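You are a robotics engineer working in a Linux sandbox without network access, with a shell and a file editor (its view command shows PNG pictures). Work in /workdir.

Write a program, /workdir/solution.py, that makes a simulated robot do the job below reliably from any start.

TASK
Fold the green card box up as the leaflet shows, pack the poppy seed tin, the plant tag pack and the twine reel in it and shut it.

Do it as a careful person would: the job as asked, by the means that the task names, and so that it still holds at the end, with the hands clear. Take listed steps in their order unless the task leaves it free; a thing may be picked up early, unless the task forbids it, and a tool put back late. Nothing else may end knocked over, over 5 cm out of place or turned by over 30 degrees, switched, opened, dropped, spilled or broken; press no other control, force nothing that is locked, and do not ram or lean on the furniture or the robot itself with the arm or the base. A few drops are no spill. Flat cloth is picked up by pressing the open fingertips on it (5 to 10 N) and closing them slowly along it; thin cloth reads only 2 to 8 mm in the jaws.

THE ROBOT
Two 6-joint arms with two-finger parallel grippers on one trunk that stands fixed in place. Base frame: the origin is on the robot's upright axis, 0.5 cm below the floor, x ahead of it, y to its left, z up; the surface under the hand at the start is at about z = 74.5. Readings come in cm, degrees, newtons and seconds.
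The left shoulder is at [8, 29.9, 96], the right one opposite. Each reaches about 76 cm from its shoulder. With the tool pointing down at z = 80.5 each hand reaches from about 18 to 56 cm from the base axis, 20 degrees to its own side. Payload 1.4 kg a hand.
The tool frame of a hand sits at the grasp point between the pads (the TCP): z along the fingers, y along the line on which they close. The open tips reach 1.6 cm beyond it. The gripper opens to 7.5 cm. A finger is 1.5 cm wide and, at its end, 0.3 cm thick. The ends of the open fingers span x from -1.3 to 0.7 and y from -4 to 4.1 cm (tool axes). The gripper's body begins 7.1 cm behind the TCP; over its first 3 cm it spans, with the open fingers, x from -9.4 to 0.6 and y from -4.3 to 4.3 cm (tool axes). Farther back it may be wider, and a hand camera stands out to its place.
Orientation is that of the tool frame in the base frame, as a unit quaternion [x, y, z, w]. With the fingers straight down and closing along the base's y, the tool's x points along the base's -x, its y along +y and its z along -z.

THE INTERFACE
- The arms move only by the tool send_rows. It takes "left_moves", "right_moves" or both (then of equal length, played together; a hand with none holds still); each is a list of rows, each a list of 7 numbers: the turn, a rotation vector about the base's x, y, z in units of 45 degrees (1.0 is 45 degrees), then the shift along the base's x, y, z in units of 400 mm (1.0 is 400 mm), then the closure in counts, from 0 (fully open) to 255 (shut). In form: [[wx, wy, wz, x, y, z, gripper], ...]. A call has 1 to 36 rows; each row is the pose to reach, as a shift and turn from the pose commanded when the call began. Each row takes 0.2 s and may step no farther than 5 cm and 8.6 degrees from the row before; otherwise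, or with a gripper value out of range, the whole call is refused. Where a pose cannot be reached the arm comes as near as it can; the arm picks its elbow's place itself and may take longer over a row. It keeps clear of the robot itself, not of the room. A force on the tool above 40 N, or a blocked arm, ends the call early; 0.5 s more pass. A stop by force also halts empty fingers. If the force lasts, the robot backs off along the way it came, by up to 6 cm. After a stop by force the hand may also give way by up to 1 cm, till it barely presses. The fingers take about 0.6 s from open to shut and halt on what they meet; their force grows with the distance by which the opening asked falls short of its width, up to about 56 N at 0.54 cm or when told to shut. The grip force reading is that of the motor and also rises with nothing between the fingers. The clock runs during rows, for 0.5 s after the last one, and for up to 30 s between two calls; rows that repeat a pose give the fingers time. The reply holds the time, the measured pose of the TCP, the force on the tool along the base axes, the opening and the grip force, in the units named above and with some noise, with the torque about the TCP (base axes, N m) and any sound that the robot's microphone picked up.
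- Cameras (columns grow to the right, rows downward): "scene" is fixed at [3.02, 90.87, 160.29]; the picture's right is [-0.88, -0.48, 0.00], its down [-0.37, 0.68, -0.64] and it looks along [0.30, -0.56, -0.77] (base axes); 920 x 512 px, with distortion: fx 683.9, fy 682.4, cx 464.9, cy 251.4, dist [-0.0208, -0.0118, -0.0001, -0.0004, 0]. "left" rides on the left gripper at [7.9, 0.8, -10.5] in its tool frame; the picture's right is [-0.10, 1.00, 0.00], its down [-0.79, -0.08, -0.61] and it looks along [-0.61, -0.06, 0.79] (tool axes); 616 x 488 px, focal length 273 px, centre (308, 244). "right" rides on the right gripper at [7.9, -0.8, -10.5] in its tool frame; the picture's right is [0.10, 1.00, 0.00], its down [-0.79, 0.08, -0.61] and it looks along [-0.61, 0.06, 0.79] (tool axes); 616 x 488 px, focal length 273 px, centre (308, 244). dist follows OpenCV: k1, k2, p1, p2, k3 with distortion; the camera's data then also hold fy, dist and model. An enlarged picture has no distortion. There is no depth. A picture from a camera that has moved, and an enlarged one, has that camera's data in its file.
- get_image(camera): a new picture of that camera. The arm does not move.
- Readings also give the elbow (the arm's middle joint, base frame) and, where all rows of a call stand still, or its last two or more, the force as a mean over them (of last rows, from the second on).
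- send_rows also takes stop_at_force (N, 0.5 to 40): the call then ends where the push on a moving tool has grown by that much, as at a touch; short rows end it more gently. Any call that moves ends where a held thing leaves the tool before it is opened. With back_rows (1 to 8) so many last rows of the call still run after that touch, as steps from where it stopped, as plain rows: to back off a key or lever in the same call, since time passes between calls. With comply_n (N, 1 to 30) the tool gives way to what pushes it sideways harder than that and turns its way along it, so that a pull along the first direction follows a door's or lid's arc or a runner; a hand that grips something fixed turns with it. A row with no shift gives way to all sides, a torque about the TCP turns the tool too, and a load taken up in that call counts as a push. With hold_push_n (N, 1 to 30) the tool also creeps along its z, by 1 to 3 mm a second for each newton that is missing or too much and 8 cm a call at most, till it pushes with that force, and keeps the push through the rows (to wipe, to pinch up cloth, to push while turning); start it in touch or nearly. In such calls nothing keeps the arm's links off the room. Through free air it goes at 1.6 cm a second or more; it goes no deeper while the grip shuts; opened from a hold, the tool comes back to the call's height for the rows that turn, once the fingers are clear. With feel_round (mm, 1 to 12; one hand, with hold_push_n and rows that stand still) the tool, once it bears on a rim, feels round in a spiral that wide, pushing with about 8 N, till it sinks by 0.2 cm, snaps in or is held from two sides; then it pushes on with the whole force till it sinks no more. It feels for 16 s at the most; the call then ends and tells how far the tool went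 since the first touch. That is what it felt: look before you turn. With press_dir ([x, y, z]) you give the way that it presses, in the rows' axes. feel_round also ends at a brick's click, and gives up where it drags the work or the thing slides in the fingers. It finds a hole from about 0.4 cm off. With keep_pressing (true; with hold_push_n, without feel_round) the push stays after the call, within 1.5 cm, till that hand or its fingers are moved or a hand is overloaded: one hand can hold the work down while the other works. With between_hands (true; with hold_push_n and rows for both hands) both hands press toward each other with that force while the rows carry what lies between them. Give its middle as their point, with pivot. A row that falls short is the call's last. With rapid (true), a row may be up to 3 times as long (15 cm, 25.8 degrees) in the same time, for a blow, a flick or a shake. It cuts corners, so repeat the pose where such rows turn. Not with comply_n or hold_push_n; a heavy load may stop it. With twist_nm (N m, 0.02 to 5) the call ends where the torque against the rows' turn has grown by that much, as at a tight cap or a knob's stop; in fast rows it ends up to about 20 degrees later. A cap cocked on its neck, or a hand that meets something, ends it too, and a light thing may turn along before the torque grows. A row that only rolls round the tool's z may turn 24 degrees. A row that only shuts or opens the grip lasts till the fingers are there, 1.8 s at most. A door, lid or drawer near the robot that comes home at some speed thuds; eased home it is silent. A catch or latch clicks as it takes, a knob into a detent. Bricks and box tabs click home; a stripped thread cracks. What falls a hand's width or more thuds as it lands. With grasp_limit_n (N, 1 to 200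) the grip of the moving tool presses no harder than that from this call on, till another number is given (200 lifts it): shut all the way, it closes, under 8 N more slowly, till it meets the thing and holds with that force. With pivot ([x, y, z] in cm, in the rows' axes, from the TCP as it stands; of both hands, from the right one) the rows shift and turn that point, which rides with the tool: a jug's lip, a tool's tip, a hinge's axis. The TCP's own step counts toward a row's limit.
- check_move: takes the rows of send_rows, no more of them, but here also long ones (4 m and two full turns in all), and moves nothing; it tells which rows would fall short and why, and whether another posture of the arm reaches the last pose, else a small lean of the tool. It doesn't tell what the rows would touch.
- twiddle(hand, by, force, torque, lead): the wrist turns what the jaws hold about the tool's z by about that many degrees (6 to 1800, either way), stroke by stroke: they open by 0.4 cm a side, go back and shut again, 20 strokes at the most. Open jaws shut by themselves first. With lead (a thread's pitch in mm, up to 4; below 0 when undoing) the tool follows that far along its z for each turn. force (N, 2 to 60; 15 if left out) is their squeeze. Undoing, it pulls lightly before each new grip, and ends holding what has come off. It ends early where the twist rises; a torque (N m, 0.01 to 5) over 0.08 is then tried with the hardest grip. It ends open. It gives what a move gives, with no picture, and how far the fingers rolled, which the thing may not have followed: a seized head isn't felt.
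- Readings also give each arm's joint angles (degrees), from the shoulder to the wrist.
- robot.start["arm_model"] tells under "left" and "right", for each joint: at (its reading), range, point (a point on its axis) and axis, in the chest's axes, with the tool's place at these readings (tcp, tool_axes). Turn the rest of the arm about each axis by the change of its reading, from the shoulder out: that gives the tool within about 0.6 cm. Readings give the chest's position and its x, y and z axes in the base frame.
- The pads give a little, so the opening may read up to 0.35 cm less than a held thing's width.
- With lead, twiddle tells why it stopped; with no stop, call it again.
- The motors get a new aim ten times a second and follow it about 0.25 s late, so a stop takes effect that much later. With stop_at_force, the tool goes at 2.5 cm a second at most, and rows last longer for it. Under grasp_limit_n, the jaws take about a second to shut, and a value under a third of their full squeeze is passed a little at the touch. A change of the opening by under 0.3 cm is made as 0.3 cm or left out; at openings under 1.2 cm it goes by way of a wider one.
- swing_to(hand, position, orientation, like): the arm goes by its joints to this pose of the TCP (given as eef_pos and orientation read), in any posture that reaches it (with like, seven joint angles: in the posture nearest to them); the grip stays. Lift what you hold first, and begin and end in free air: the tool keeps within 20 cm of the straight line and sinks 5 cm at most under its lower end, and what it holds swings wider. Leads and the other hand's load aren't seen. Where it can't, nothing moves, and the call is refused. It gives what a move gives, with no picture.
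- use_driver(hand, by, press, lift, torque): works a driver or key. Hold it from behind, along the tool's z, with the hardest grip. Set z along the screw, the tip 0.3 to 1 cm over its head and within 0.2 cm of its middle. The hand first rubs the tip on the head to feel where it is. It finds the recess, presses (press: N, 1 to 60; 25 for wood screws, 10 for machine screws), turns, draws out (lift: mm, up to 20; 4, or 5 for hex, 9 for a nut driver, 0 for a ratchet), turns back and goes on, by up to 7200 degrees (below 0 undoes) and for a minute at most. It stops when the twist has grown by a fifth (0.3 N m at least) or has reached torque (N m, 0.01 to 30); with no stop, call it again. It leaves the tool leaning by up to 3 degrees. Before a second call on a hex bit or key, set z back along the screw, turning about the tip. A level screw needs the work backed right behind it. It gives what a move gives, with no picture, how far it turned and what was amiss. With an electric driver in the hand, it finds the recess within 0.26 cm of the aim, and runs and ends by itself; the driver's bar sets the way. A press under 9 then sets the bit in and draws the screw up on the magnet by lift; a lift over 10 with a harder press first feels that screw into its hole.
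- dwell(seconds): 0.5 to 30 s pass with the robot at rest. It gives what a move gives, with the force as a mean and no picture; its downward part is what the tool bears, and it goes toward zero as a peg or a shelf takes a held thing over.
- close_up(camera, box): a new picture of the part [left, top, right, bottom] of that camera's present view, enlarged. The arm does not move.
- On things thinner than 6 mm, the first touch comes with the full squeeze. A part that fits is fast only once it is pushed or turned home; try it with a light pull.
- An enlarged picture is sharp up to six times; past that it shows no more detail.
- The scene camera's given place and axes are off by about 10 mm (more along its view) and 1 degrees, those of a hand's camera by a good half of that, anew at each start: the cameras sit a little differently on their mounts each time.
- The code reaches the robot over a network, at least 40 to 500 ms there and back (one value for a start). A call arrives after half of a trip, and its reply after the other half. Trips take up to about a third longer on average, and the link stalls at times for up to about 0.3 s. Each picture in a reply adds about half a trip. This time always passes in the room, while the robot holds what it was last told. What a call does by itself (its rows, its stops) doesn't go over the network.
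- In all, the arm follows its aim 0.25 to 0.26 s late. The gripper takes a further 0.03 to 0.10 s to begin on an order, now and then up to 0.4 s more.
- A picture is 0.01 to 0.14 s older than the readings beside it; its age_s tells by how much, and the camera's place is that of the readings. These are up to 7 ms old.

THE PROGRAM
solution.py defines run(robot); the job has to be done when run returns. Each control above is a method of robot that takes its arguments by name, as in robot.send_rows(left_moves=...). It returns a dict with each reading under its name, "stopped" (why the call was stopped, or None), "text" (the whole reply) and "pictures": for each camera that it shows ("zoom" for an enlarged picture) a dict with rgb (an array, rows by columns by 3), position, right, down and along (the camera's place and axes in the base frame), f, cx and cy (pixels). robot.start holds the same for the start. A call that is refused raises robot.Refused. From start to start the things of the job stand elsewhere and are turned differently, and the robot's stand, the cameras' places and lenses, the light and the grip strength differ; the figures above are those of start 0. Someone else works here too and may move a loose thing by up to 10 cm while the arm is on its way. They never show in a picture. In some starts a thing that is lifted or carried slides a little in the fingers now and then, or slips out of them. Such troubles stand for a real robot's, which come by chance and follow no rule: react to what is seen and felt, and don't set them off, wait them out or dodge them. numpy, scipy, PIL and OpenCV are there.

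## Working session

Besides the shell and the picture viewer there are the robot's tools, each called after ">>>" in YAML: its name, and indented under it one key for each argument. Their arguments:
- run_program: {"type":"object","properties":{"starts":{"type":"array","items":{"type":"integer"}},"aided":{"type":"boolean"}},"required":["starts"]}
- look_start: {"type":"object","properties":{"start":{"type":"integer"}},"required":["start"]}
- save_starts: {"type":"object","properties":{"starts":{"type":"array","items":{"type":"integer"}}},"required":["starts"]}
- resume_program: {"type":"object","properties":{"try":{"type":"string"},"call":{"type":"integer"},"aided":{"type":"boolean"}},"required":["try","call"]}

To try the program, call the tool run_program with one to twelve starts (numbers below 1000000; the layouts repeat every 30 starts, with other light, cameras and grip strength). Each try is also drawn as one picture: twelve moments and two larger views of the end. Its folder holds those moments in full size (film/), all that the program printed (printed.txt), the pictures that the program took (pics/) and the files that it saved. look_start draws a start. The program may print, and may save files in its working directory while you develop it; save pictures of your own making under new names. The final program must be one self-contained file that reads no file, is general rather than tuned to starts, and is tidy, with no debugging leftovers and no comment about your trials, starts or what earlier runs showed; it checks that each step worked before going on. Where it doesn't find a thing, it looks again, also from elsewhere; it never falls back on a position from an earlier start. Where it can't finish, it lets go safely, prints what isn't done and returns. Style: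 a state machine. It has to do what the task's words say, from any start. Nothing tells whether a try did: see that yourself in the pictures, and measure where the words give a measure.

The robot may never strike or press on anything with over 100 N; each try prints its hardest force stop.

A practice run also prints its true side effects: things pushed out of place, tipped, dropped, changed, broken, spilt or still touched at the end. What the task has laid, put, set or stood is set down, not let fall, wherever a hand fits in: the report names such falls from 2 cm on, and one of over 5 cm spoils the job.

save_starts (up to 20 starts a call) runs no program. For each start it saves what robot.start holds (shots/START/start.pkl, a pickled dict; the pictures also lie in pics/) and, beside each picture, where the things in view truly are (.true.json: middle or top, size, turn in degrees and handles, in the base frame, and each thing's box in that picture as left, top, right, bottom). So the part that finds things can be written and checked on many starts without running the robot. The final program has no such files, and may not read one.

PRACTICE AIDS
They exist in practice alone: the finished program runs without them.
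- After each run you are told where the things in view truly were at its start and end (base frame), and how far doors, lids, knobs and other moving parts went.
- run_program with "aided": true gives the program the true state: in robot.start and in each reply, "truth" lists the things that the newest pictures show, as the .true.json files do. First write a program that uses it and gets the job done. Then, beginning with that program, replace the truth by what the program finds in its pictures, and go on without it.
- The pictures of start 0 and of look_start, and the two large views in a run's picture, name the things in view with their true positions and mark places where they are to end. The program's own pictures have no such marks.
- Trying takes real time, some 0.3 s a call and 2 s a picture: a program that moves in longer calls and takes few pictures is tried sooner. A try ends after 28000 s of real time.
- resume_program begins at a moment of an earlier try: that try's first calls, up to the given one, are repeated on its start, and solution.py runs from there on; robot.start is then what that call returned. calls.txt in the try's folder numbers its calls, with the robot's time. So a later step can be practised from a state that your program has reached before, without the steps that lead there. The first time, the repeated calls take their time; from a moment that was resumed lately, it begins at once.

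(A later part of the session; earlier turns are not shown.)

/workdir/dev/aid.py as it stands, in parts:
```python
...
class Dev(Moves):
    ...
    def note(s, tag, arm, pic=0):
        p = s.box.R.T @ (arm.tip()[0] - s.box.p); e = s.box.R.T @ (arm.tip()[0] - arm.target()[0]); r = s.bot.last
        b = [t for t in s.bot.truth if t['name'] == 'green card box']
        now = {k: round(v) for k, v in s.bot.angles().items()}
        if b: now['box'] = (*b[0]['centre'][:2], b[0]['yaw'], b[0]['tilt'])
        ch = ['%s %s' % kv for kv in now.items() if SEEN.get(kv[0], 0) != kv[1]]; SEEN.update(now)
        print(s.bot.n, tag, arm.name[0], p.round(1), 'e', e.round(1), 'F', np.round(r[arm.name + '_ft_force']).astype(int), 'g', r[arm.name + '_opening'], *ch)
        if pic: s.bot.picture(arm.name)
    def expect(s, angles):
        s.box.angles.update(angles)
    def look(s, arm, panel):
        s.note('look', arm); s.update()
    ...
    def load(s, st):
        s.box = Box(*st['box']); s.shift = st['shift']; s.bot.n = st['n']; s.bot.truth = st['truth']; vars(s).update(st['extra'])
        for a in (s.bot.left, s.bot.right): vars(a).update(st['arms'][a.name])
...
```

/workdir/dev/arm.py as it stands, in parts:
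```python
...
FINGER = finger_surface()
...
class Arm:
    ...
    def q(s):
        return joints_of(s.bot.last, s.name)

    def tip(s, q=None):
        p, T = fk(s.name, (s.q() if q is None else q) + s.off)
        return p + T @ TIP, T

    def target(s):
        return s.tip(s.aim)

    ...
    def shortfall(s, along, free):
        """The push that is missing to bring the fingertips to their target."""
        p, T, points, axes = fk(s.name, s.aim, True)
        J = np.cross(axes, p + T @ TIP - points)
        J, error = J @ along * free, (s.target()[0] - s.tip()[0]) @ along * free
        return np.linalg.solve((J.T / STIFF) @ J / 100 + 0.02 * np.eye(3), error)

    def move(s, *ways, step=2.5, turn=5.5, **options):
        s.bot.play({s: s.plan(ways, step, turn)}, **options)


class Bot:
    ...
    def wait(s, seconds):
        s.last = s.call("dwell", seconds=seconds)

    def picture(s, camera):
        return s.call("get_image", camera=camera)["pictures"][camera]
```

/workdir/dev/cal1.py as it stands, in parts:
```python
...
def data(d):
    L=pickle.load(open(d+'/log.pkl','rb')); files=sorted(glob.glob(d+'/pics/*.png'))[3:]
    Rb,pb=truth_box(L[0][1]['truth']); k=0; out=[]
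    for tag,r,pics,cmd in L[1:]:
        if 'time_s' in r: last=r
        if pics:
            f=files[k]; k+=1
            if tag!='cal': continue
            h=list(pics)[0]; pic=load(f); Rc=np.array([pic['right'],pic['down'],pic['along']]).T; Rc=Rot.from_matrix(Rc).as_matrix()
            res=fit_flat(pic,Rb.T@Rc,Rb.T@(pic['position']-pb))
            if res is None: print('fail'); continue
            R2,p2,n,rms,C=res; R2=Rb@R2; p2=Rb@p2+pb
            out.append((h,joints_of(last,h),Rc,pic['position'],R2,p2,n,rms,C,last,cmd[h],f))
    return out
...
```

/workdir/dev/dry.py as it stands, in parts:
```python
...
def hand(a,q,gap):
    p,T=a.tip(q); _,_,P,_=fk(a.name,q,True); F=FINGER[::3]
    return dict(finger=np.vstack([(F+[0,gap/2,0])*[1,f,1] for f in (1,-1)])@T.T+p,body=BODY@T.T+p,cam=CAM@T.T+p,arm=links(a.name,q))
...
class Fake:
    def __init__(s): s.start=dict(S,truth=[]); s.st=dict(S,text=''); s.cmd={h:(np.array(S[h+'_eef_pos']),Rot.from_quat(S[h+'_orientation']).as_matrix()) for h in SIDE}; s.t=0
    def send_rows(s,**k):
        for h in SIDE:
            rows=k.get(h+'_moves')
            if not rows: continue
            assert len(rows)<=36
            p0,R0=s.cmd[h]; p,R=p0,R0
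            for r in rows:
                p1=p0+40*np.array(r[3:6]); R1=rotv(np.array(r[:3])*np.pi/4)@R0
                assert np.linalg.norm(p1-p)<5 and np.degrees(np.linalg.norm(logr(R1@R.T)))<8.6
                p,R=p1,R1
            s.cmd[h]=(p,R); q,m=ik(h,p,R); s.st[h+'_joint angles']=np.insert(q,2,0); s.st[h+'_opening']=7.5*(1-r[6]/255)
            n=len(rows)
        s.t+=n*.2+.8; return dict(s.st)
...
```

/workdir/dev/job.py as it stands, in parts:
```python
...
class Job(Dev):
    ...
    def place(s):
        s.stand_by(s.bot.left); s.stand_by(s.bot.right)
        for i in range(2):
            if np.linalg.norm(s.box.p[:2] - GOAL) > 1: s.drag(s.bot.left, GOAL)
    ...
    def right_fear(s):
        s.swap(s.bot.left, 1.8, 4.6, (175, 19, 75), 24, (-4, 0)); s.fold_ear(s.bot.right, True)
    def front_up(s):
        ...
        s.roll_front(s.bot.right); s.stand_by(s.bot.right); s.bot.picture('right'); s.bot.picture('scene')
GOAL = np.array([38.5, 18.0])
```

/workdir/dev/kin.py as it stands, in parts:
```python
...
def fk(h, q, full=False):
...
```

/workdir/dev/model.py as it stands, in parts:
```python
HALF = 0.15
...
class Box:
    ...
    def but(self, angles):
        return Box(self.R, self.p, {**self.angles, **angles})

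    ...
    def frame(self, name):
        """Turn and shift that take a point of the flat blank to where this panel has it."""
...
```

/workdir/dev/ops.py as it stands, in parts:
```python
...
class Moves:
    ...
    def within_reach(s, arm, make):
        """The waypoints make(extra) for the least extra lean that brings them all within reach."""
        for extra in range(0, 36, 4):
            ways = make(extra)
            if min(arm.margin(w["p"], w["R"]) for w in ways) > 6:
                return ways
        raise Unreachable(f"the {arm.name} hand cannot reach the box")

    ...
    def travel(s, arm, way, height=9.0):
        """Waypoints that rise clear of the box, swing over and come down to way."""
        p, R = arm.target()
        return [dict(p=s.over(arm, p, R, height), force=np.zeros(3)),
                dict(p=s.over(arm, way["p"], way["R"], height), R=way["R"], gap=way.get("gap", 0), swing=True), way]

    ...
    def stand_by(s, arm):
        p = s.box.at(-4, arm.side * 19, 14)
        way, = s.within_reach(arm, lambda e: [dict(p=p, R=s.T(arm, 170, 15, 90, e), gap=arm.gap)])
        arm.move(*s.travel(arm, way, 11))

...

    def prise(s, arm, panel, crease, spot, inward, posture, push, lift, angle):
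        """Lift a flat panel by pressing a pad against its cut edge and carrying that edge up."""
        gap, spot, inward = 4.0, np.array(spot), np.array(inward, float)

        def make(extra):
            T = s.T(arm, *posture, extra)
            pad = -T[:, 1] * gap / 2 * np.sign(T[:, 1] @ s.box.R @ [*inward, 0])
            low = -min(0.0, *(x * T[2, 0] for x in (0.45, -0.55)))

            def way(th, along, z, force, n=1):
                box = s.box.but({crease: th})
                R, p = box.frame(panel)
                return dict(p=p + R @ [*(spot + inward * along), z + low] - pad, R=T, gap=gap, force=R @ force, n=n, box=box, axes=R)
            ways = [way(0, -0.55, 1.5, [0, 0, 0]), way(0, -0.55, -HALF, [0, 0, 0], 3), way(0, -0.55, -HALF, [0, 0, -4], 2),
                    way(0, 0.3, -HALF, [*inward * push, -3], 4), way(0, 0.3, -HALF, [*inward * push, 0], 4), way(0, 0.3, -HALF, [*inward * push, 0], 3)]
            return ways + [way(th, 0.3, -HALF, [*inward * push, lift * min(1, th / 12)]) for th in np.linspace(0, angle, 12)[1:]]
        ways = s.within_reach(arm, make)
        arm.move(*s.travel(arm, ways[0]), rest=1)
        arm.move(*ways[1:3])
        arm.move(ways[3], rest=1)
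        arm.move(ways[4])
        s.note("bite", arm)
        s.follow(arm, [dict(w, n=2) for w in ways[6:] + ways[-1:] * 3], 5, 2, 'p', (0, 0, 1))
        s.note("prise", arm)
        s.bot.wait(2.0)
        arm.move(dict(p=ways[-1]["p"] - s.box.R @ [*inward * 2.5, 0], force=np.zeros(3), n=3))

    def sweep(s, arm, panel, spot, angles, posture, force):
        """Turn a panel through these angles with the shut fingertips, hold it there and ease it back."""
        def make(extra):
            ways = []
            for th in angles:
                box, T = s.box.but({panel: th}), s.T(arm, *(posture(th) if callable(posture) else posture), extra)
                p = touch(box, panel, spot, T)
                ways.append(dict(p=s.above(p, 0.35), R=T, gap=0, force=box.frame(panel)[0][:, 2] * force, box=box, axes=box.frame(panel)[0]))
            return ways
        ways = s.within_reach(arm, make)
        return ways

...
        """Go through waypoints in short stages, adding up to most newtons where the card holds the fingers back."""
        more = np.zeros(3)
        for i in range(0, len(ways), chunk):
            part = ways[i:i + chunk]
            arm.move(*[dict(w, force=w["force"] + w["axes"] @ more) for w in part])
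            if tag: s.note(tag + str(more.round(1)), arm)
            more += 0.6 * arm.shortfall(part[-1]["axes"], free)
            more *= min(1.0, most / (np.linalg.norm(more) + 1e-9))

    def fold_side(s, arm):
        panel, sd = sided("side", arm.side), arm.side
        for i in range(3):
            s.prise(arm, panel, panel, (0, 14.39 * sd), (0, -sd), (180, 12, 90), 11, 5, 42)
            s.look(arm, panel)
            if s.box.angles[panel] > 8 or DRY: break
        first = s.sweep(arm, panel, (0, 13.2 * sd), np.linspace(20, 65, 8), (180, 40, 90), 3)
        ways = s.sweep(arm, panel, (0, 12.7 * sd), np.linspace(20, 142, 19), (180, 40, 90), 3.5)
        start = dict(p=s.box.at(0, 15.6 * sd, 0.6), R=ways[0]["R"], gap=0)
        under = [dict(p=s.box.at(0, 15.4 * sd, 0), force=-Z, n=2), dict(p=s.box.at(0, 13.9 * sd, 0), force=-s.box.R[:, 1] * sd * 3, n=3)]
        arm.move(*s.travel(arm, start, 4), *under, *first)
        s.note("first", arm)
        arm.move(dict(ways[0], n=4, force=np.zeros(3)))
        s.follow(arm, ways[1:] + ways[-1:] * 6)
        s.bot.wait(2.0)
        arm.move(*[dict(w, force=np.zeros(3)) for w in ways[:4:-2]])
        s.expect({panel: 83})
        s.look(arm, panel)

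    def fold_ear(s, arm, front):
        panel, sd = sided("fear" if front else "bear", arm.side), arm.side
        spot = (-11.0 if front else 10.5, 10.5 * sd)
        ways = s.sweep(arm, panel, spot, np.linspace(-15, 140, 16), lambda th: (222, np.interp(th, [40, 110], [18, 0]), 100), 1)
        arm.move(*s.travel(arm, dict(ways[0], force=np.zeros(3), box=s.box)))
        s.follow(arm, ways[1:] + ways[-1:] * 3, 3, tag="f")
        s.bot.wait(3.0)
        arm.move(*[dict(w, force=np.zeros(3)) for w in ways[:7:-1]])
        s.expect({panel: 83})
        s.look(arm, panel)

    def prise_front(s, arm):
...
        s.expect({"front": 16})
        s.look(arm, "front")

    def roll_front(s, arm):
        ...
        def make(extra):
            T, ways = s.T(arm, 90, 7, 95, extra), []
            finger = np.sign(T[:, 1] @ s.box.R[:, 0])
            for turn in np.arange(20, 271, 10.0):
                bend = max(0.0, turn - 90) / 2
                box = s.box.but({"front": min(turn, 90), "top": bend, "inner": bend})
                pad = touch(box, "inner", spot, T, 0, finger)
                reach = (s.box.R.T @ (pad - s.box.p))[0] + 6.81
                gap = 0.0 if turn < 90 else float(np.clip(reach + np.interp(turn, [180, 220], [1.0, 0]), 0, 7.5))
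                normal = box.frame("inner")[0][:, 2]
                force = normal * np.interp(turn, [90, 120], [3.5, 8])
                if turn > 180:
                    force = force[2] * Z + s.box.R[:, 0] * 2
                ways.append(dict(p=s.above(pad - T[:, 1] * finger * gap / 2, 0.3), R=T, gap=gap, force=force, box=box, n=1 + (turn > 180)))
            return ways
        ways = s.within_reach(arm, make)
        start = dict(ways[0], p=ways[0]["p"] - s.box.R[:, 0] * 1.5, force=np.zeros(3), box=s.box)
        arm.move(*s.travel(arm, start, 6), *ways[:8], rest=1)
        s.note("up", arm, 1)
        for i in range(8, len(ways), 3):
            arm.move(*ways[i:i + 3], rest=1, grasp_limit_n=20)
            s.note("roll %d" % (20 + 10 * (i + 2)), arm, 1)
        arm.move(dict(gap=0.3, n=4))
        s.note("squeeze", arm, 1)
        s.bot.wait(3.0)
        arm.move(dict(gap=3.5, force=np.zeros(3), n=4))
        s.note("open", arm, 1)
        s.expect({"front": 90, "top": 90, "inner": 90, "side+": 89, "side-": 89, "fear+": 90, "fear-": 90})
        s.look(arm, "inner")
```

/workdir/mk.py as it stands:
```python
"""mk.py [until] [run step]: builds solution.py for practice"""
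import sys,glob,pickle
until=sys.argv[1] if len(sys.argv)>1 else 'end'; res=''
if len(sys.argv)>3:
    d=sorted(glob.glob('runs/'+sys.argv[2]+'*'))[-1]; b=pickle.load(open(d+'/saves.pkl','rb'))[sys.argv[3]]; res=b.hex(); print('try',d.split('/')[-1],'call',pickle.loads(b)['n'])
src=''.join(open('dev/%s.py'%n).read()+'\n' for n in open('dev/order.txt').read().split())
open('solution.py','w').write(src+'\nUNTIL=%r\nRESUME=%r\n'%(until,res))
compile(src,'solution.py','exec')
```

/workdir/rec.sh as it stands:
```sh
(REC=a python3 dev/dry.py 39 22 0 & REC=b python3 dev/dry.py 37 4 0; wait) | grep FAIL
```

>>> resume_program:
  try: "025_start17"
  call: 81
  aided: true

```text
start 17: the program ran to its end; ended at 216 s after 36 calls; force stops 0; side effects: swap box is still touched; picture: runs/026_start17/film.png
truly, at the start (base frame, cm): green card box middle [41.9, 22.7, 74.2], turned -90.0 degrees; poppy seed tin middle [33.4, -6.0, 75.4], turned -84.0 degrees; green card box inside top [42.1, 22.7, 74.3], turned -90.0 degrees; plant tag pack middle [41.6, -5.2, 75.3], turned -80.0 degrees; twine reel middle [49.8, -4.4, 75.5], turned -84.0 degrees; moisture meter middle [28.8, -59.5, 91.0], turned 96.0 degrees; seedling tray middle [56.1, -61.1, 93.2], turned 96.0 degrees; green card box inner wall middle [27.6, 22.7, 74.2], turned to 0.0 degrees (shut 90.0, open 0.0); green card box wall top middle [30.2, 22.7, 74.2], turned to -0.0 degrees (shut 90.0, open 0.0); green card box front wall middle [32.9, 22.7, 74.2], turned to -0.0 degrees (shut 90.0, open 0.0); green card box right front ear middle [32.7, 10.7, 74.2], turned to -0.0 degrees (shut 90.0, open 0.0); green card box right side middle [42.0, 10.7, 74.2], turned to 0.0 degrees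 (shut 90.0, open 0.0); green card box left front ear middle [32.6, 34.7, 74.2], turned to -0.0 degrees (shut 90.0, open 0.0); green card box left side middle [41.9, 34.8, 74.2], turned to 0.0 degrees (shut 90.0, open 0.0); green card box back wall middle [50.9, 22.8, 74.2], turned to -0.0 degrees (shut 90.0, open 0.0); green card box right back ear middle [50.9, 10.8, 74.2], turned to 0.0 degrees (shut 90.0, open 0.0)
truly, at the end (base frame, cm): green card box middle [39.3, 18.4, 74.2], turned -83.0 degrees; poppy seed tin middle [33.4, -6.0, 75.4], turned -84.0 degrees; green card box inside top [39.5, 18.4, 74.3], turned -83.0 degrees; plant tag pack middle [41.6, -5.2, 75.3], turned -80.0 degrees; twine reel middle [49.8, -4.4, 75.5], turned -84.0 degrees; green card box left side middle [38.1, 28.6, 76.4], turned to 74.4 degrees (shut 90.0, open 0.0); green card box back wall middle [48.3, 19.5, 74.2], turned to 0.1 degrees (shut 90.0, open 0.0); green card box left back ear middle [47.0, 29.8, 76.4], turned to -0.8 degrees (shut 90.0, open 0.0); green card box inner wall middle [25.1, 16.7, 74.3], turned to -0.3 degrees (shut 90.0, open 0.0); green card box right front ear middle [31.5, 8.1, 76.7], turned to 20.9 degrees (shut 90.0, open 0.0); green card box wall top middle [27.7, 17.0, 74.2], turned to -0.5 degrees (shut 90.0, open 0.0); green card box left front ear middle [29.2, 26.5, 76.7], turned to 21.8 degrees (shut 90.0, open 0.0); green card box front wall middle [30.4, 17.3, 74.2], turned to 0.9 degrees (shut 90.0, open 0.0); green card box right side middle [40.6, 8.2, 76.4], turned to 73.4 degrees (shut 90.0, open 0.0); green card box lid middle [56.7, 20.6, 74.2], turned to -0.1 degrees (shut 90.0, open 0.0); green card box right back ear middle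 [49.5, 9.2, 76.4], turned to -1.0 degrees (shut 90.0, open 0.0)
truly, parts that move: green card box inner wall turns from 90 (shut) to 0 (open) degrees: 0 at the start, -0.3 to 10.8 on the way, -0.3 at the end; green card box wall top turns from 90 (shut) to 0 (open) degrees: -0 at the start, -0.5 to 11.3 on the way, -0.5 at the end; green card box front wall turns from 90 (shut) to 0 (open) degrees: -0 at the start, -0 to 6.2 on the way, 0.9 at the end; green card box right front ear turns from 90 (shut) to 0 (open) degrees: -0 at the start, -1.1 to 41.1 on the way, 20.9 at the end; green card box right side turns from 90 (shut) to 0 (open) degrees: 0 at the start, 0 to 134.8 on the way, 73.4 at the end; green card box left front ear turns from 90 (shut) to 0 (open) degrees: -0 at the start, -8.9 to 41.4 on the way, 21.8 at the end; green card box left side turns from 90 (shut) to 0 (open) degrees: 0 at the start, 0 to 138.8 on the way, 74.4 at the end; green card box back wall turns from 90 (shut) to 0 (open) degrees: -0 at the start, -0 to 0.1 on the way, 0.1 at the end
= left_fear 81 t 145.5
83 f[0. 0. 0.] l [-11.3   9.3   1. ] e [-0.3  0.   0. ] F [ 2  2 -2] g 0.0 fear+ 14 side- 77 bear- -1 side+ 81 fear- -1 bear+ -1 box (38.6, 18.3, -86.0, 0)
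84 f[ 0.1 -0.6  0.3] l [-10.1   7.2   1.4] e [ 0.3 -0.1  0.1] F [-1  1 -3] g 0.0 fear+ 40 side+ 86
85 f[ 0.1 -0.9  0.1] l [-10.3   7.    1.2] e [-0.4  1.2 -0.3] F [-4  5  4] g 0.0 fear+ 41 side+ 93
86 f[-1.5 -1.7  0.7] l [-10.6   7.5   1.4] e [-3.5  2.8 -0.3] F [-10   9   5] g 0.0
87 f[-2.3 -1.9  0.6] l [-10.7   7.8   1.9] e [-6.5  2.6  0.2] F [-15   4   6] g 0.0
88 f[-2.1 -2.1  0.4] l [-10.7   7.7   1.8] e [-6.5  2.6  0.2] F [-12   4   6] g 0.0 box (38.7, 18.3, -86.0, 0)
90 look l [-10.9   6.8   1.3] e [-0.6  0.4 -0.1] F [ 2  0 -1] g 0.0 fear+ 37 side+ 92
== right_fear 90 t 162.0
96 f[0. 0. 0.] r [-11.1  -9.1   1.1] e [0.  0.3 0.2] F [-3 -3  1] g 0.0 fear- 14 side+ 80 side- 82 fear+ 21
97 f[ 0.1  0.1 -0.2] r [-10.2  -7.4   1.3] e [ 0.3  0.  -0.1] F [-3 -4  1] g 0.0 fear- 39 side- 85
98 f[-0.  -0.3 -0.4] r [-10.2  -7.2   1.3] e [-0.4 -1.3 -0.4] F [-4 -6  1] g 0.0 fear- 41 side- 93
99 f[-0.9  0.2 -0.1] r [-10.4  -8.1   1.5] e [-3.3 -3.3 -0.5] F [-10 -11   1] g 0.0
100 f[-2.6  1.3  0.8] r [-8.8 -8.6  1.9] e [-4.8 -3.2  0.1] F [-16 -12   4] g 0.0 box (39.3, 18.4, -83.0, 0)
101 f[-2.5  1.5  0.5] r [-8.8 -8.6  2. ] e [-4.8 -3.2  0.1] F [-16 -12   4] g 0.0
103 look r [-11.   -7.4   1. ] e [-0.8 -0.9 -0.6] F [ 1  3 -2] g 0.0 fear- 34 side- 88
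== front_up 103 t 190.4
107 bite r [-14.7  -5.4   0.8] e [-0.2 -0.1  0.5] F [-10  -6   4] g 4.1 fear- 20 side- 77
108 p[0. 0. 0.] r [-14.6  -5.4   0.9] e [-0.2 -0.1 -0.6] F [-10   0  -2] g 4.1
109 p[0.  0.  0.9] r [-14.3  -5.5   2.6] e [-0.2 -0.2 -0.1] F [-10  -3  -1] g 4.1 inner 5 top 5 front 5
110 p[0.  0.  1.1] r [-13.9  -5.5   3.8] e [-0.1 -0.2 -0.1] F [-9 -2  0] g 4.1 side+ 76 inner 11 fear- 21 top 11 front 6 fear+ 22 side- 75
111 p[0.  0.  1.3] r [-7.8 -5.5  6.1] e [ 5.5 -0.2  1. ] F [ 0  0 -2] g 4.02 side+ 74 front 1 top 0 side- 73 inner 0
112 p[ 0.   0.  -2.3] r [-8.6 -5.4  6.1] e [ 4.  -0.1  0. ] F [-1 -4  0] g 4.02
113 p[ 0.   0.  -4.5] r [-9.8 -5.6  5.2] e [ 2.5 -0.3 -1.4] F [-2 -6  1] g 4.02
114 p[ 0.   0.  -4.9] r [-9.9 -5.6  5.1] e [ 2.3 -0.3 -1.5] F [-1 -4 -1] g 4.02
114 prise r [-9.9 -5.6  5.1] e [ 2.3 -0.3 -1.5] F [-1 -4 -1] g 4.02
116 look r [-14.2  -5.    6.5] e [ 0.5  0.3 -0.1] F [2 6 0] g 4.02
== front_roll 116 t 214.3
FAIL front_roll Stopped("row 6 (row 6: the arm would meet the robot's body; short by 1.3 cm and 0.0 degrees)")
```

```bash
cd /workdir && python3 - <<'E'
s=open('dev/ops.py').read()
a=s.index("    def prise(s"); b=s.index("    def sweep")
s=s[:a]+'''    def prise(s, arm, panel, crease, spot, inward, posture, gap, push, lift, angle):
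        """Lift a flat panel by pressing a fingertip against its cut edge and carrying that edge up."""
        spot, inward = np.array(spot), np.array(inward, float)

        def make(extra):
            T, ahead = s.T(arm, *posture, extra), s.box.R @ [*inward, 0]
            ends = np.vstack([(FINGER[FINGER[:, 2] == 0] + [0, gap / 2, 0]) * [1, f, 1] for f in (1, -1)]) @ T.T
            ends = ends[ends[:, 2] < ends[:, 2].min() + 0.3]
            lead = ahead * (ends @ ahead).max() + Z * ends[:, 2].min()

            def way(th, along, z, force, n):
                box = s.box.but({crease: th})
                R, p = box.frame(panel)
                return dict(p=p + R @ [*(spot + inward * along), z] - lead, R=T, gap=gap, force=R @ force, n=n, box=box, axes=R)
            ways = [way(0, -0.55, 1.5, [0, 0, 0], 1), way(0, -0.55, -HALF, [0, 0, 0], 3), way(0, -0.55, -HALF, [0, 0, -4], 2),
                    way(0, 0.3, -HALF, [*inward * push, -3], 5), way(0, 0.3, -HALF, [*inward * push, 0], 4)]
            return ways + [way(th, 0.3, -HALF, [*inward * push, lift * min(1, th / 12)], 2) for th in np.arange(4, angle + 1, 4.0)]
        ways = s.within_reach(arm, make)
        arm.move(*s.travel(arm, ways[0]))
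        arm.move(*ways[1:3])
        arm.move(ways[3])
        arm.move(ways[4])
        s.note("bite", arm)
        s.follow(arm, ways[5:] + ways[-1:] * 2, 4, 3, "p" if panel[0] != "s" else None, (0, 0, 1))
        s.note("prise", arm)
        s.bot.wait(1.0)
        arm.move(dict(p=ways[-1]["p"] - s.box.R @ [*inward * 2.0, 0], force=np.zeros(3), n=3))

'''+s[b:]
s=s.replace("(180, 12, 90), 11, 5, 42)","(180, 12, 90), 4.0, 11, 4.5, 40)")
s=s.replace('''s.prise(arm, "inner", "front", (-16.71, 5.3 * arm.side), (1, 0), (90, 12, 180), 8, 2.5, 40)
        s.expect({"front": 16})''','''s.prise(arm, "inner", "front", (-13.0, 9.29 * arm.side), (0, -arm.side), (222, 3, 90), 0.0, 10, 3.0, 60)
        s.expect({"front": 30})''')
s=s.replace("np.linspace(20, 142, 19)","np.linspace(20, 124, 16)").replace("s.expect({panel: 83})\n        s.look(arm, panel)\n\n    def fold_ear","s.expect({panel: 72})\n        s.look(arm, panel)\n\n    def fold_ear")
s=s.replace("(222, np.interp(th, [40, 110], [18, 0]), 100)","(222, np.interp(th, [0, 40, 70, 110], [18, 25, 22, 5]), np.interp(th, [20, 70], [100, 140]))")
s=s.replace("np.arange(20, 271, 10.0)","np.arange(30, 271, 10.0)").replace("*ways[:8], rest=1","*ways[:7], rest=1").replace("range(8, len(ways), 3)","range(7, len(ways), 3)").replace("(20 + 10 * (i + 2))","(30 + 10 * (i + 2))").replace("[90, 120], [3.5, 8]","[90, 120], [2, 5]")
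open('dev/ops.py','w').write(s)
E
python3 mk.py end 019 right_side; python3 dev/dry.py 38.5 18 4 left_fear
```

```text
try 019_start17 call 26
left_fear ikl 19.6 r.body/side- 1.0 -far -4.5 l.finger/fear+ 0.1 l.cam/plate 2.7 l.g/plate 2.6
right_fear ikl 21.4 r.body/side- 1.0 -far -5.6 l.cam/plate 2.9 l.g/plate 2.9 ikr 21.4 r.finger/fear- 0.1
front_up ikr 24.7 r.finger/inner 0.0 r.finger/top 0.5
front_roll ikr 11.7 r.cam/plate 0.4 r.g/plate 0.3 r.body/plate 0.6 r.finger/plate 2.5 r.arm/plate 0.3 r.finger/inner 0.1 l.cam/inner 1.2 ghost/real 2.4 r.finger/fear- 0.0 r.finger/front 0.2 r.finger/top 0.2 ghost/ghost 2.7
time 207
```

>>> resume_program:
  try: "019_start17"
  call: 26
  aided: true

```text
start 17: the program ran to its end; ended at 205 s after 82 calls; force stops 0; side effects: swap box is still touched; picture: runs/027_start17/film.png
truly, at the start (base frame, cm): green card box middle [41.9, 22.7, 74.2], turned -90.0 degrees; poppy seed tin middle [33.4, -6.0, 75.4], turned -84.0 degrees; green card box inside top [42.1, 22.7, 74.3], turned -90.0 degrees; plant tag pack middle [41.6, -5.2, 75.3], turned -80.0 degrees; twine reel middle [49.8, -4.4, 75.5], turned -84.0 degrees; moisture meter middle [28.8, -59.5, 91.0], turned 96.0 degrees; seedling tray middle [56.1, -61.1, 93.2], turned 96.0 degrees; green card box inner wall middle [27.6, 22.7, 74.2], turned to 0.0 degrees (shut 90.0, open 0.0); green card box wall top middle [30.2, 22.7, 74.2], turned to -0.0 degrees (shut 90.0, open 0.0); green card box front wall middle [32.9, 22.7, 74.2], turned to -0.0 degrees (shut 90.0, open 0.0); green card box right front ear middle [32.7, 10.7, 74.2], turned to -0.0 degrees (shut 90.0, open 0.0); green card box right side middle [42.0, 10.7, 74.2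], turned to 0.0 degrees (shut 90.0, open 0.0); green card box left front ear middle [32.6, 34.7, 74.2], turned to -0.0 degrees (shut 90.0, open 0.0); green card box left side middle [41.9, 34.8, 74.2], turned to 0.0 degrees (shut 90.0, open 0.0); green card box back wall middle [50.9, 22.8, 74.2], turned to -0.0 degrees (shut 90.0, open 0.0); green card box right back ear middle [50.9, 10.8, 74.2], turned to 0.0 degrees (shut 90.0, open 0.0)
truly, at the end (base frame, cm): green card box middle [38.5, 18.4, 74.2], turned -86.0 degrees; poppy seed tin middle [33.4, -6.0, 75.4], turned -84.0 degrees; green card box inside top [38.7, 18.4, 74.3], turned -86.0 degrees; plant tag pack middle [41.6, -5.2, 75.3], turned -80.0 degrees; twine reel middle [49.8, -4.4, 75.5], turned -84.0 degrees; green card box left side middle [37.8, 28.7, 76.4], turned to 73.3 degrees (shut 90.0, open 0.0); green card box left front ear middle [31.8, 25.4, 77.3], turned to 93.8 degrees (shut 90.0, open 0.0); green card box back wall middle [47.5, 19.0, 74.2], turned to 0.0 degrees (shut 90.0, open 0.0); green card box left back ear middle [46.7, 29.3, 76.4], turned to 0.0 degrees (shut 90.0, open 0.0); green card box inner wall middle [24.2, 17.3, 74.2], turned to -0.0 degrees (shut 90.0, open 0.0); green card box wall top middle [26.8, 17.5, 74.2], turned to -0.0 degrees (shut 90.0, open 0.0); green card box front wall middle [29.5, 17.7, 74.2], turned to 0.0 degrees (shut 90.0, open 0.0); green card box right front ear middle [30.1, 5.7, 74.4], turned to -0.3 degrees (shut 90.0, open 0.0); green card box lid middle [56.0, 19.6, 74.2], turned to -0.0 degrees (shut 90.0, open 0.0); green card box right side middle [39.4, 6.4, 74.5], turned to 7.1 degrees (shut 90.0, open 0.0); green card box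 left lid wing middle [55.5, 30.6, 74.2], turned to 0.0 degrees (shut 90.0, open 0.0)
truly, parts that move: green card box inner wall turns from 90 (shut) to 0 (open) degrees: 0 at the start, 0 to 0 on the way, -0 at the end; green card box wall top turns from 90 (shut) to 0 (open) degrees: -0 at the start, -0 to -0 on the way, -0 at the end; green card box front wall turns from 90 (shut) to 0 (open) degrees: -0 at the start, -0 to -0 on the way, 0 at the end; green card box right front ear turns from 90 (shut) to 0 (open) degrees: -0 at the start, -0.4 to -0 on the way, -0.3 at the end; green card box right side turns from 90 (shut) to 0 (open) degrees: 0 at the start, 0 to 30.1 on the way, 7.1 at the end; green card box left front ear turns from 90 (shut) to 0 (open) degrees: -0 at the start, -0 to 161.3 on the way, 93.8 at the end; green card box left side turns from 90 (shut) to 0 (open) degrees: 0 at the start, 0 to 128.7 on the way, 73.3 at the end; green card box back wall turns from 90 (shut) to 0 (open) degrees: -0 at the start, -0 to -0 on the way, 0 at the end
2
56 bite l [-0.3 12.   0.5] e [-0.3 -0.2  0.2] F [ 1 12  6] g 4.1 side- 10
60 prise l [-0.3 11.1  3.3] e [-0.3 -0.1  0.1] F [-2 13  1] g 4.13 side+ 35
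62 look l [-0.3 13.1  3.3] e [-0.3 -0.1  0.1] F [-3 -1  2] g 4.02 side+ 15
63 first l [-0.4 11.9  3.1] e [-0.4  0.3  0.1] F [ 2  6 -1] g 0.0 side+ 58
73 look l [-0.1 12.   2.1] e [-0.1  0.1 -0.1] F [-3 -4  1] g 0.0 side+ 74
== left_fear 73 t 135.5
75 f[0. 0. 0.] l [-11.4   9.5   1. ] e [-0.3 -0.   0.1] F [ 2  2 -2] g 0.0 fear+ 14 side+ 77
76 f[ 0.2 -0.5  0.1] l [-10.3   7.    1.8] e [-0.3 -0.1  0.1] F [ 0  2 -2] g 0.0 fear+ 42 side+ 75
77 f[ 0.4 -1.9  0.6] l [-8.8  5.8  1.9] e [ 0.1  0.  -0.1] F [-4  1  1] g 0.0 fear+ 80 side+ 86
78 f[ 0.4 -0.6  0.2] l [-6.1  5.3  2.1] e [ 0.6  0.2 -0.1] F [-3  1  1] g 0.0 fear+ 134 side+ 90
79 f[ 0.1 -0.1 -0.3] l [-5.1  6.   2. ] e [-1.2  0.3 -0. ] F [-4 -1  5] g 0.0 fear+ 160 side+ 94
80 f[-0.6 -1.  -0. ] l [-4.9  5.9  2. ] e [-1.   0.3 -0. ] F [-4 -1  4] g 0.0 fear+ 161 side+ 93
82 look l [-10.    6.5   1.7] e [-0.8  0.3 -0.2] F [ 2  0 -1] g 0.0 fear+ 94 side+ 73 box (38.6, 18.4, -86.0, 0)
== right_fear 82 t 151.7
88 f[0. 0. 0.] r [-12.  -11.3   0.8] e [0.8 0.2 0.5] F [3 2 0] g 0.0 side- 6
89 f[-0.3  0.6 -0.8] r [-12.6 -10.    1.2] e [-0.4  0.3  0.1] F [ 0  0 -2] g 0.0 side- 7
90 f[ 0.1  0.3 -0.6] r [-8.  -8.4  5.1] e [0.7 1.3 0.8] F [-2 -2  1] g 0.0
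91 f[ 0.2 -0.6 -1. ] r [-5.  -9.6  4.7] e [ 0.5  0.1 -0.1] F [-3 -3  0] g 0.0
92 f[ 0.1 -0.8 -1.5] r [ -3.6 -10.3   3.5] e [-0.5 -0.5 -0. ] F [-3 -4  1] g 0.0
93 f[-0.  -0.3 -1.1] r [ -3.4 -10.2   3.6] e [-0.3 -0.3  0.1] F [-2 -2  1] g 0.0
95 look r [-10.5 -10.8   3. ] e [-0.8 -0.9 -0.8] F [ 2  2 -2] g 0.0
== front_up 95 t 179.9
99 bite r [-11.8  -2.3   2.6] e [1.2 7.2 2.7] F [ 0 -2  1] g 0.0 box (38.5, 18.4, -86.0, 0)
100 p[0. 0. 0.] r [-10.8  -1.1   5.9] e [2.1 8.4 4.7] F [ 0  0 -3] g 0.0
101 p[ 0.  0. -4.] r [-11.6  -2.3   5.4] e [1.  7.2 3. ] F [-1  0 -2] g 0.0
102 p[ 0.  0. -4.] r [-11.2  -2.3   6.5] e [0.7 7.2 2.9] F [-1  1 -2] g 0.0
103 p[ 0.  0. -4.] r [-10.7  -2.3   7.5] e [0.3 7.2 2.8] F [-3 -1  0] g 0.0
104 p[ 0.  0. -4.] r [-9.8 -2.3  8.5] e [0.1 7.2 3. ] F [-4 -4  0] g 0.0
105 p[ 0.  0. -4.] r [-9.9 -2.3  8.4] e [0.1 7.2 2.9] F [-5 -4  1] g 0.0
105 prise r [-9.9 -2.3  8.4] e [0.1 7.2 2.9] F [-5 -4  1] g 0.0
107 look r [-10.  -10.7   5.3] e [-0.   0.8 -0.1] F [ 3  4 -2] g 0.0
== front_roll 107 t 200.3
FAIL front_roll Stopped("row 21 (row 21: the arm would meet the robot's body; short by 1.0 cm and 1.0 degrees)")
```

```bash
cd /workdir && head -8 runs/027_start17/printed.txt
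```

```text
== right_side 26 t 50.0
31 bite r [  0.1 -11.7   0.6] e [0.1 0.5 0.3] F [ -6 -16   1] g 4.13 box (38.6, 18.2, -86.0, 0)
35 prise r [  0.1 -11.2   2.7] e [ 0.1 -0.  -0.6] F [ -5 -18   2] g 4.13 side- 26 box (38.6, 18.3, -86.0, 0)
37 look r [  0.1 -12.9   2.8] e [ 0.1  0.3 -0.4] F [5 4 0] g 4.02 side- 11
38 first r [ -0.1 -13.4   1.9] e [-0.1 -1.8 -1.1] F [ 1 -7 -3] g 0.0 side- 30 box (38.6, 18.2, -86.0, 0)
48 look r [ -0.1 -13.9   0.3] e [-0.1 -2.  -1.8] F [ 3 -3  0] g 0.0 side- 12 box (38.6, 18.3, -86.0, 0)
== left_side 48 t 89.2
56 bite l [-0.3 12.   0.5] e [-0.3 -0.2  0.2] F [ 1 12  6] g 4.1 side- 10
```

```bash
cd /workdir && python3 - <<'E'
s=open('dev/ops.py').read()
a=s.index("    def follow(s"); b=s.index("    def fold_side")
s=s[:a]+'''    def follow(s, arm, ways, most=5.0, chunk=3, tag=None, free=(1, 1, 1)):
        """Go through waypoints in short stages, adding up to most newtons where the card holds the fingers back."""
        more = np.zeros(3)
        for i in range(0, len(ways), chunk):
            part = ways[i:i + chunk]
            axes = part[-1]["axes"]
            for _ in range(4):
                arm.move(*[dict(w, force=w["force"] + w["axes"] @ more) for w in part])
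                if tag: s.note(tag + str(more.round(1)), arm)
                more += 0.7 * arm.shortfall(axes, free)
                more *= min(1.0, most / (np.linalg.norm(more) + 1e-9))
                if (arm.target()[0] - arm.tip()[0]) @ axes[:, 2] < 0.6 or np.linalg.norm(more) > most - 0.01:
                    break
                part = [dict(part[-1], n=1)]

'''+s[b:]
s=s.replace('''*under, *first)
''','''*under)
        s.follow(arm, first, 5, 2)
''')
s=s.replace("(222, 3, 90), 0.0, 10, 3.0, 60)","(192, 13, 75), 4.0, 10, 3.0, 60)").replace("ways[-1:] * 2, 4, 3,","ways[-1:] * 2, 5, 3,")
s=s.replace('ways[-1:] * 3, 3, tag="f")','ways[-1:] * 3, 2)')
s=s.replace('''s.box.R[:, 0] * 1.5, force''','''s.box.R[:, 0] * 1.0, force''').replace("s.T(arm, 90, 7, 95, extra)","s.T(arm, 90, 8, 70, extra)")
open('dev/ops.py','w').write(s)
E
sed -i 's/GOAL = np.array(\[38.5, 18.0\])/GOAL = np.array([40.5, 18.0])/' dev/job.py
python3 mk.py end; python3 dev/dry.py 40.5 18 4 right_side
```

```text
right_side ikl 23.9 -far -0.2 ikr 18.8 r.finger/side- 0.0
left_side ikr 11.4 r.finger/side- 0.5 ikl 23.9 -far -6.6 r.body/side- 1.0 l.finger/side+ 0.0
left_fear ikl 24.2 r.body/side- 1.0 -far -4.5 l.finger/fear+ 0.1
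right_fear ikl 23.9 r.body/side- 1.0 -far -5.8 ikr 5.1 r.finger/fear- 0.1
front_up ikr 26.8 r.finger/fear- 0.4 r.finger/inner 0.0
front_roll ikr 13.1 r.arm/plate 2.1 r.g/plate 2.1 r.finger/inner 0.1 l.cam/inner 1.2 r.finger/fear- 0.0 ghost/real 3.0 r.finger/front 0.1 r.finger/top 0.1
time 215
```

```bash
cd /workdir && python3 - <<'E'
s=open('dev/job.py').read()
s=s.replace("""        s.stand_by(s.bot.left); s.stand_by(s.bot.right)
        for i""","""        if not DRY: GOAL[1] = min(s.box.p[1], max(t['centre'][1] for t in s.bot.truth if t['name'] in ('plant tag pack', 'poppy seed tin', 'twine reel')) + 23)
        s.stand_by(s.bot.left); s.stand_by(s.bot.right)
        for i""")
open('dev/job.py','w').write(s)
E
python3 mk.py end
```

```text
(no output)
```

>>> run_program:
  starts: [21]
  aided: true

```text
start 21: the program ran to its end; ended at 218 s after 123 calls; force stops 0; side effects: swap box is still touched; picture: runs/028_start21/film.png
truly, at the start (base frame, cm): green card box middle [43.7, 16.5, 74.0], turned -91.0 degrees; poppy seed tin middle [30.1, -10.3, 75.3], turned -90.0 degrees; green card box inside top [43.9, 16.5, 74.2], turned -91.0 degrees; plant tag pack middle [38.7, -10.3, 75.1], turned -86.0 degrees; twine reel middle [47.2, -10.2, 75.2], turned -90.0 degrees; green card box wall top middle [32.0, 16.7, 74.0], turned to -0.0 degrees (shut 90.0, open 0.0); green card box inner wall middle [29.4, 16.7, 74.0], turned to 0.0 degrees (shut 90.0, open 0.0); green card box front wall middle [34.7, 16.7, 74.0], turned to -0.0 degrees (shut 90.0, open 0.0); green card box right front ear middle [34.3, 4.7, 74.0], turned to -0.0 degrees (shut 90.0, open 0.0); green card box right side middle [43.6, 4.5, 74.0], turned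 to 0.0 degrees (shut 90.0, open 0.0); green card box left front ear middle [34.7, 28.7, 74.0], turned to -0.0 degrees (shut 90.0, open 0.0); goods tray middle [38.7, -10.3, 74.4], turned -90.0 degrees; green card box left side middle [43.9, 28.6, 74.0], turned to 0.0 degrees (shut 90.0, open 0.0); green card box back wall middle [52.8, 16.4, 74.0], turned to -0.0 degrees (shut 90.0, open 0.0); green card box right back ear middle [52.6, 4.4, 74.0], turned to 0.0 degrees (shut 90.0, open 0.0); green card box left back ear middle [52.9, 28.4, 74.0], turned to 0.0 degrees (shut 90.0, open 0.0)
truly, at the end (base frame, cm): green card box middle [39.9, 13.4, 74.0], turned -92.0 degrees; poppy seed tin middle [30.1, -10.3, 75.3], turned -90.0 degrees; green card box inside top [40.1, 13.4, 74.2], turned -92.0 degrees; twine reel middle [47.2, -10.2, 75.2], turned -90.0 degrees; green card box left side middle [40.3, 23.9, 76.3], turned to 71.1 degrees (shut 90.0, open 0.0); green card box right front ear middle [33.1, 6.0, 77.2], turned to 84.7 degrees (shut 90.0, open 0.0); green card box left front ear middle [34.1, 21.3, 77.2], turned to 94.6 degrees (shut 90.0, open 0.0); green card box back wall middle [49.0, 13.2, 74.0], turned to 0.0 degrees (shut 90.0, open 0.0); green card box left back ear middle [49.2, 23.6, 76.2], turned to 0.0 degrees (shut 90.0, open 0.0); green card box front wall middle [30.9, 13.7, 74.0], turned to 0.0 degrees (shut 90.0, open 0.0); green card box wall top middle [28.2, 13.8, 74.0], turned to -0.0 degrees (shut 90.0, open 0.0); green card box right side middle [39.6, 3.0, 76.3], turned to 71.5 degrees (shut 90.0, open 0.0); green card box inner wall middle [25.6, 13.9, 74.0], turned to 0.0 degrees (shut 90.0, open 0.0); green card box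 lid middle [57.5, 12.9, 74.0], turned to -0.0 degrees (shut 90.0, open 0.0); green card box right back ear middle [48.6, 2.8, 76.3], turned to 0.0 degrees (shut 90.0, open 0.0); green card box left lid wing middle [58.1, 23.8, 74.0], turned to 0.0 degrees (shut 90.0, open 0.0)
truly, parts that move: green card box wall top turns from 90 (shut) to 0 (open) degrees: -0 at the start, -0 to -0 on the way, -0 at the end; green card box inner wall turns from 90 (shut) to 0 (open) degrees: 0 at the start, 0 to 0 on the way, 0 at the end; green card box front wall turns from 90 (shut) to 0 (open) degrees: -0 at the start, -0 to 0.1 on the way, 0 at the end; green card box right front ear turns from 90 (shut) to 0 (open) degrees: -0 at the start, -0 to 145.5 on the way, 84.7 at the end; green card box right side turns from 90 (shut) to 0 (open) degrees: 0 at the start, 0 to 124.3 on the way, 71.5 at the end; green card box left front ear turns from 90 (shut) to 0 (open) degrees: -0 at the start, -0 to 162.4 on the way, 94.6 at the end; green card box left side turns from 90 (shut) to 0 (open) degrees: 0 at the start, 0 to 124.1 on the way, 71.1 at the end; green card box back wall turns from 90 (shut) to 0 (open) degrees: -0 at the start, -0 to -0 on the way, 0 at the end
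.2  0.2] e [-0.3 -0.2 -0.1] F [ 4 -1  4] g 0.0 box (41.2, 13.7, -88.0, 0)
5 look l [ 0.2 -0.2  2.3] e [ 0.2 -0.2 -0. ] F [ 0  0 -1] g 0.0
7 drag l [-0.2 -0.   0.2] e [-0.2 -0.  -0.1] F [4 1 2] g 0.0 box (40.6, 13.0, -88.0, 0)
8 look l [ 0.2 -0.1  2.2] e [ 0.2 -0.1 -0.1] F [ 0  0 -1] g 0.0
== cal 8 t 17.7
cal chi2 53 80 box err [ 0.78 -0.2   0.3 ] -0.54 [-0.2 -0.4 -0.8 -0.4 -0.5  2.  -0.   0.2  0.1 -0.1 -0.3  0.2 -1.7 -0.8  0.7  0.2 -2.5  1.5 -0.4  0.1  0.2  0.9 -0.1 -0.3]
== right_side 26 t 48.4
31 bite r [ -0.1 -11.7   0.6] e [-0.1  0.4  0.3] F [ -2 -13   2] g 4.1
39 prise r [  0.  -11.2   2.7] e [ 0.   0.  -0.5] F [  2 -14  -1] g 4.12 side- 24
41 look r [  0.5 -12.3   3.2] e [0.5 0.9 0. ] F [ 5  2 -2] g 4.0 side- 31
46 first r [  0.1 -11.5   3.1] e [0.1 0.1 0. ] F [ 0 -3 -3] g 0.0 side- 60 box (40.6, 12.9, -88.0, 0)
57 look r [ -0.2 -11.9   1.7] e [-0.2 -0.1 -0.5] F [2 1 1] g 0.0 side- 71
== left_side 57 t 95.1
65 bite l [ 0.  11.8  0.5] e [ 0.  -0.3  0.2] F [ 1 11  8] g 4.09
69 prise l [ 0.1 11.   3.2] e [ 0.1 -0.2  0. ] F [ 0 12  2] g 4.1 side+ 34
71 look l [ 0.1 13.2  3.3] e [ 0.1 -0.   0.1] F [ 2  0 -2] g 4.0 side+ 14
76 first l [-0.2 11.7  3. ] e [-0.2  0.1 -0. ] F [2 5 0] g 0.0 side+ 58
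87 look l [-0.1 11.8  2. ] e [-0.1 -0.1 -0.2] F [-4 -1  1] g 0.0 side+ 71
== left_fear 87 t 145.2
96 look l [-10.    6.6   1.8] e [-0.7  0.2 -0.2] F [ 2 -1 -1] g 0.0 fear+ 95 box (40.6, 13.0, -88.0, 0)
== right_fear 96 t 162.0
110 look r [-9.8 -7.   1.4] e [-0.5 -0.7 -0.6] F [ 2  1 -2] g 0.0 fear- 85 side- 72 box (40.5, 13.0, -88.0, 0)
== front_up 110 t 191.5
114 bite r [-13.4  -5.7   0.8] e [-0.4  1.4  0.5] F [ -3 -10   1] g 4.07 fear- 95 side- 77 box (40.0, 13.4, -91.0, 0)
115 p[0. 0. 0.] r [-10.7   0.3   6.2] e [2.2 7.4 4.5] F [ 2  1 -1] g 4.0 fear- 85 side- 72 box (40.0, 13.5, -92.0, 0)
116 p[ 0.  0. -5.] r [-11.5  -0.7   6. ] e [1.  6.5 3. ] F [-1  0 -1] g 4.0
117 p[ 0.  0. -5.] r [-11.6  -0.9   6.4] e [0.3 6.2 2.3] F [-1  0 -2] g 4.0
118 p[ 0.  0. -5.] r [-11.   -0.9   7.6] e [0.  6.3 2.5] F [-3 -2  0] g 4.0
119 p[ 0.  0. -5.] r [-10.1  -0.8   8.6] e [-0.2  6.4  2.7] F [-3 -2  0] g 4.0
120 p[ 0.  0. -5.] r [-10.1  -0.9   8.6] e [-0.1  6.3  2.7] F [-4 -3  1] g 4.0
120 prise r [-10.1  -0.9   8.6] e [-0.1  6.3  2.7] F [-4 -3  1] g 4.0
122 look r [-10.   -8.7   5.8] e [-0.   0.5 -0.1] F [ 3  4 -1] g 4.0 box (39.9, 13.5, -92.0, 0)
== front_roll 122 t 212.6
FAIL front_roll Stopped('row 26 (row 26: the arm would meet the other arm; short by 1.3 cm and 0.0 degrees)')
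```

```bash
cd /workdir && python3 - <<'E'
s=open('dev/ops.py').read()
s=s.replace('''(-13.0, 9.29 * arm.side), (0, -arm.side), (192, 13, 75), 4.0, 10, 3.0, 60)
        s.expect({"front": 30})''','''(-16.71, 5.6 * arm.side), (1, 0), (90, 12, 175), 4.0, 8, 2.0, 40)
        s.expect({"front": 14})''')
s=s.replace("np.arange(30, 271, 10.0)","np.arange(10, 271, 10.0)")
s=s.replace("force = normal * np.interp(turn, [90, 120], [2, 5])","force = normal * np.interp(turn, [90, 120], [2, 4]) + box.frame('inner')[0][:, 0] * np.interp(turn, [30, 70], [3, 0])")
s=s.replace("box=box, n=1 + (turn > 180)))","box=box, n=1 + (turn > 180), axes=box.frame('inner')[0]))")
a=s.index("        start = dict(ways[0], p=ways[0][\"p\"] - s.box.R[:, 0]"); b=s.index("        arm.move(dict(gap=0.3")
s=s[:a]+'''        start = dict(ways[0], p=ways[0]["p"] - s.box.R[:, 0] * 1.0, force=np.zeros(3), box=s.box)
        arm.move(*s.travel(arm, start, 6), grasp_limit_n=20)
        s.follow(arm, ways[:18], 4, 2, "up")
        s.bot.picture("right")
        for i in range(18, len(ways), 2):
            arm.move(*ways[i:i + 2], rest=1)
            s.note("roll %d" % (10 + 10 * (i + 1)), arm, 1)
'''+s[b:]
s=s.replace('''"p" if panel[0] != "s" else None''','None')
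open('dev/ops.py','w').write(s)
E
echo '(REC=a python3 dev/dry.py 40.5 22 0 & REC=b python3 dev/dry.py 40.5 4 0; wait;  REC=c python3 dev/dry.py 40.5 13 0) | grep FAIL' > rec.sh
python3 mk.py end; python3 dev/dry.py 40.5 13 0 front_up;  python3 dev/dry.py 40.5 4 0 front_up; bash rec.sh;  python3 dev/opt.py left front_up,front_roll,right_fear -2 3 -3 7
```

```text
front_up ikr 25.5 r.cam/plate 0.3 r.g/plate 0.3 r.arm/plate 1.6 r.finger/inner 0.1
front_roll ikr 17.8 r.finger/inner 0.0 l.cam/inner 1.2 ghost/real 2.2 r.finger/fear- 0.0 Lbody/Rfinger 2.9 ghost/ghost 2.9 r.finger/front 0.0 r.finger/top 0.1
time 218
front_up ikr 35.3 r.cam/plate 0.3 r.g/plate 0.3 r.arm/plate 1.3 r.finger/inner 0.1
front_roll ikr 29.6 r.finger/inner 0.0 l.cam/inner 1.2 ghost/real 2.2 ghost/ghost 2.3 r.finger/fear- 0.0 Lbody/Rfinger 2.9 r.finger/front 0.0 r.finger/top 0.1
time 217
[  2.8   6.3 164.1  13.9  90.1] [ 2.4  2.4  6.3 31.4]
[  1.3   5.9 165.1  16.8  78.8] [ 2.4  2.4  6.  28.7]
[  2.4   5.2 170.7  21.6  82.9] [ 2.3  2.3  5.4 27.6]
[  2.9   3.8 153.2  32.6 106.1] [ 2.5  2.4  4.4 45.5]
```

```bash
cd /workdir && cat > dev/why.py <<'E'
import sys,glob
run_=sys.argv[1]
src=open('dev/dry.py').read(); sys.argv=['',37,18,0]
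exec(src[:src.index('RES={}')])
L=pickle.load(open(sorted(glob.glob('runs/'+run_+'*'))[-1]+'/log.pkl','rb')); r=[l for l in L if l[1]=='send_rows'][-1][3]
np.set_printoptions(suppress=True,precision=1)
class F: start=r
b=Bot(F); H={a:hand(a,a.q(),a.gap) for a in (b.left,b.right)}
for a in H:
    p,T,P,_=fk(a.name,a.q(),True); print(a.name,a.q(),'elbow',P[2],'j4',P[3],'j5',P[4],'tcp',p,'cam',p+T@[8.6,0,-11.4],r[a.name+'_ft_force'])
for k1,P1 in H[b.left].items():
    for k2,P2 in H[b.right].items():
        d=cKDTree(P1).query(P2)[0]
        if d.min()<6: print(k1,k2,d.min().round(1),P2[d.argmin()])
E
python3 dev/why.py 028
```

```text
left [ 9.3 52.1 86.9 46.7 71.4  3.9] elbow [ 28.5  26.3 112.2] j4 [48.9 23.  97.7] j5 [48.1 23.1 90.3] tcp [41.4 18.5 75.1] cam [34.5 22.8 86.9] [2.4, 2.5, 28.8]
right [ 58.6  47.9  68.1  56.1  87.7 -31.8] elbow [ 17.2 -11.6 113.7] j4 [ 30.1   9.5 108.4] j5 [ 30.6  10.3 101. ] tcp [31.3  8.3 84. ] cam [31.  -1.8 94.1] [-2.3, -4.6, -0.9]
cam finger 5.3 [33.5 16.4 90.7]
arm arm 5.3 [ 35.8  17.7 103.8]
```

```bash
cd /workdir && sed -i 's/s.T(arm, 90, 8, 70, extra)/s.T(arm, 90, 20, 88, extra)/' dev/ops.py && sed -i 's/1.8, 4.6, (175, 19, 75)/2.0, 5.2, (168, 22, 82)/' dev/job.py && python3 mk.py end 028 right_fear; python3 dev/dry.py 40.5 13 0 right_fear
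```

```text
try 028_start21 call 96
right_fear ikl 24.9 r.body/side- 1.0 -far -6.4 ikr 25.5 r.finger/fear- 0.1
front_up ikr 25.5 r.cam/plate 0.3 r.g/plate 0.3 r.arm/plate 1.6 r.finger/inner 0.1
front_roll ikr 31.7 r.arm/plate 2.3 r.g/plate 2.6 r.finger/inner 0.0 r.finger/fear- 0.0 r.finger/front 0.1 r.finger/top 0.1 l.finger/side+ 0.3
time 219
```

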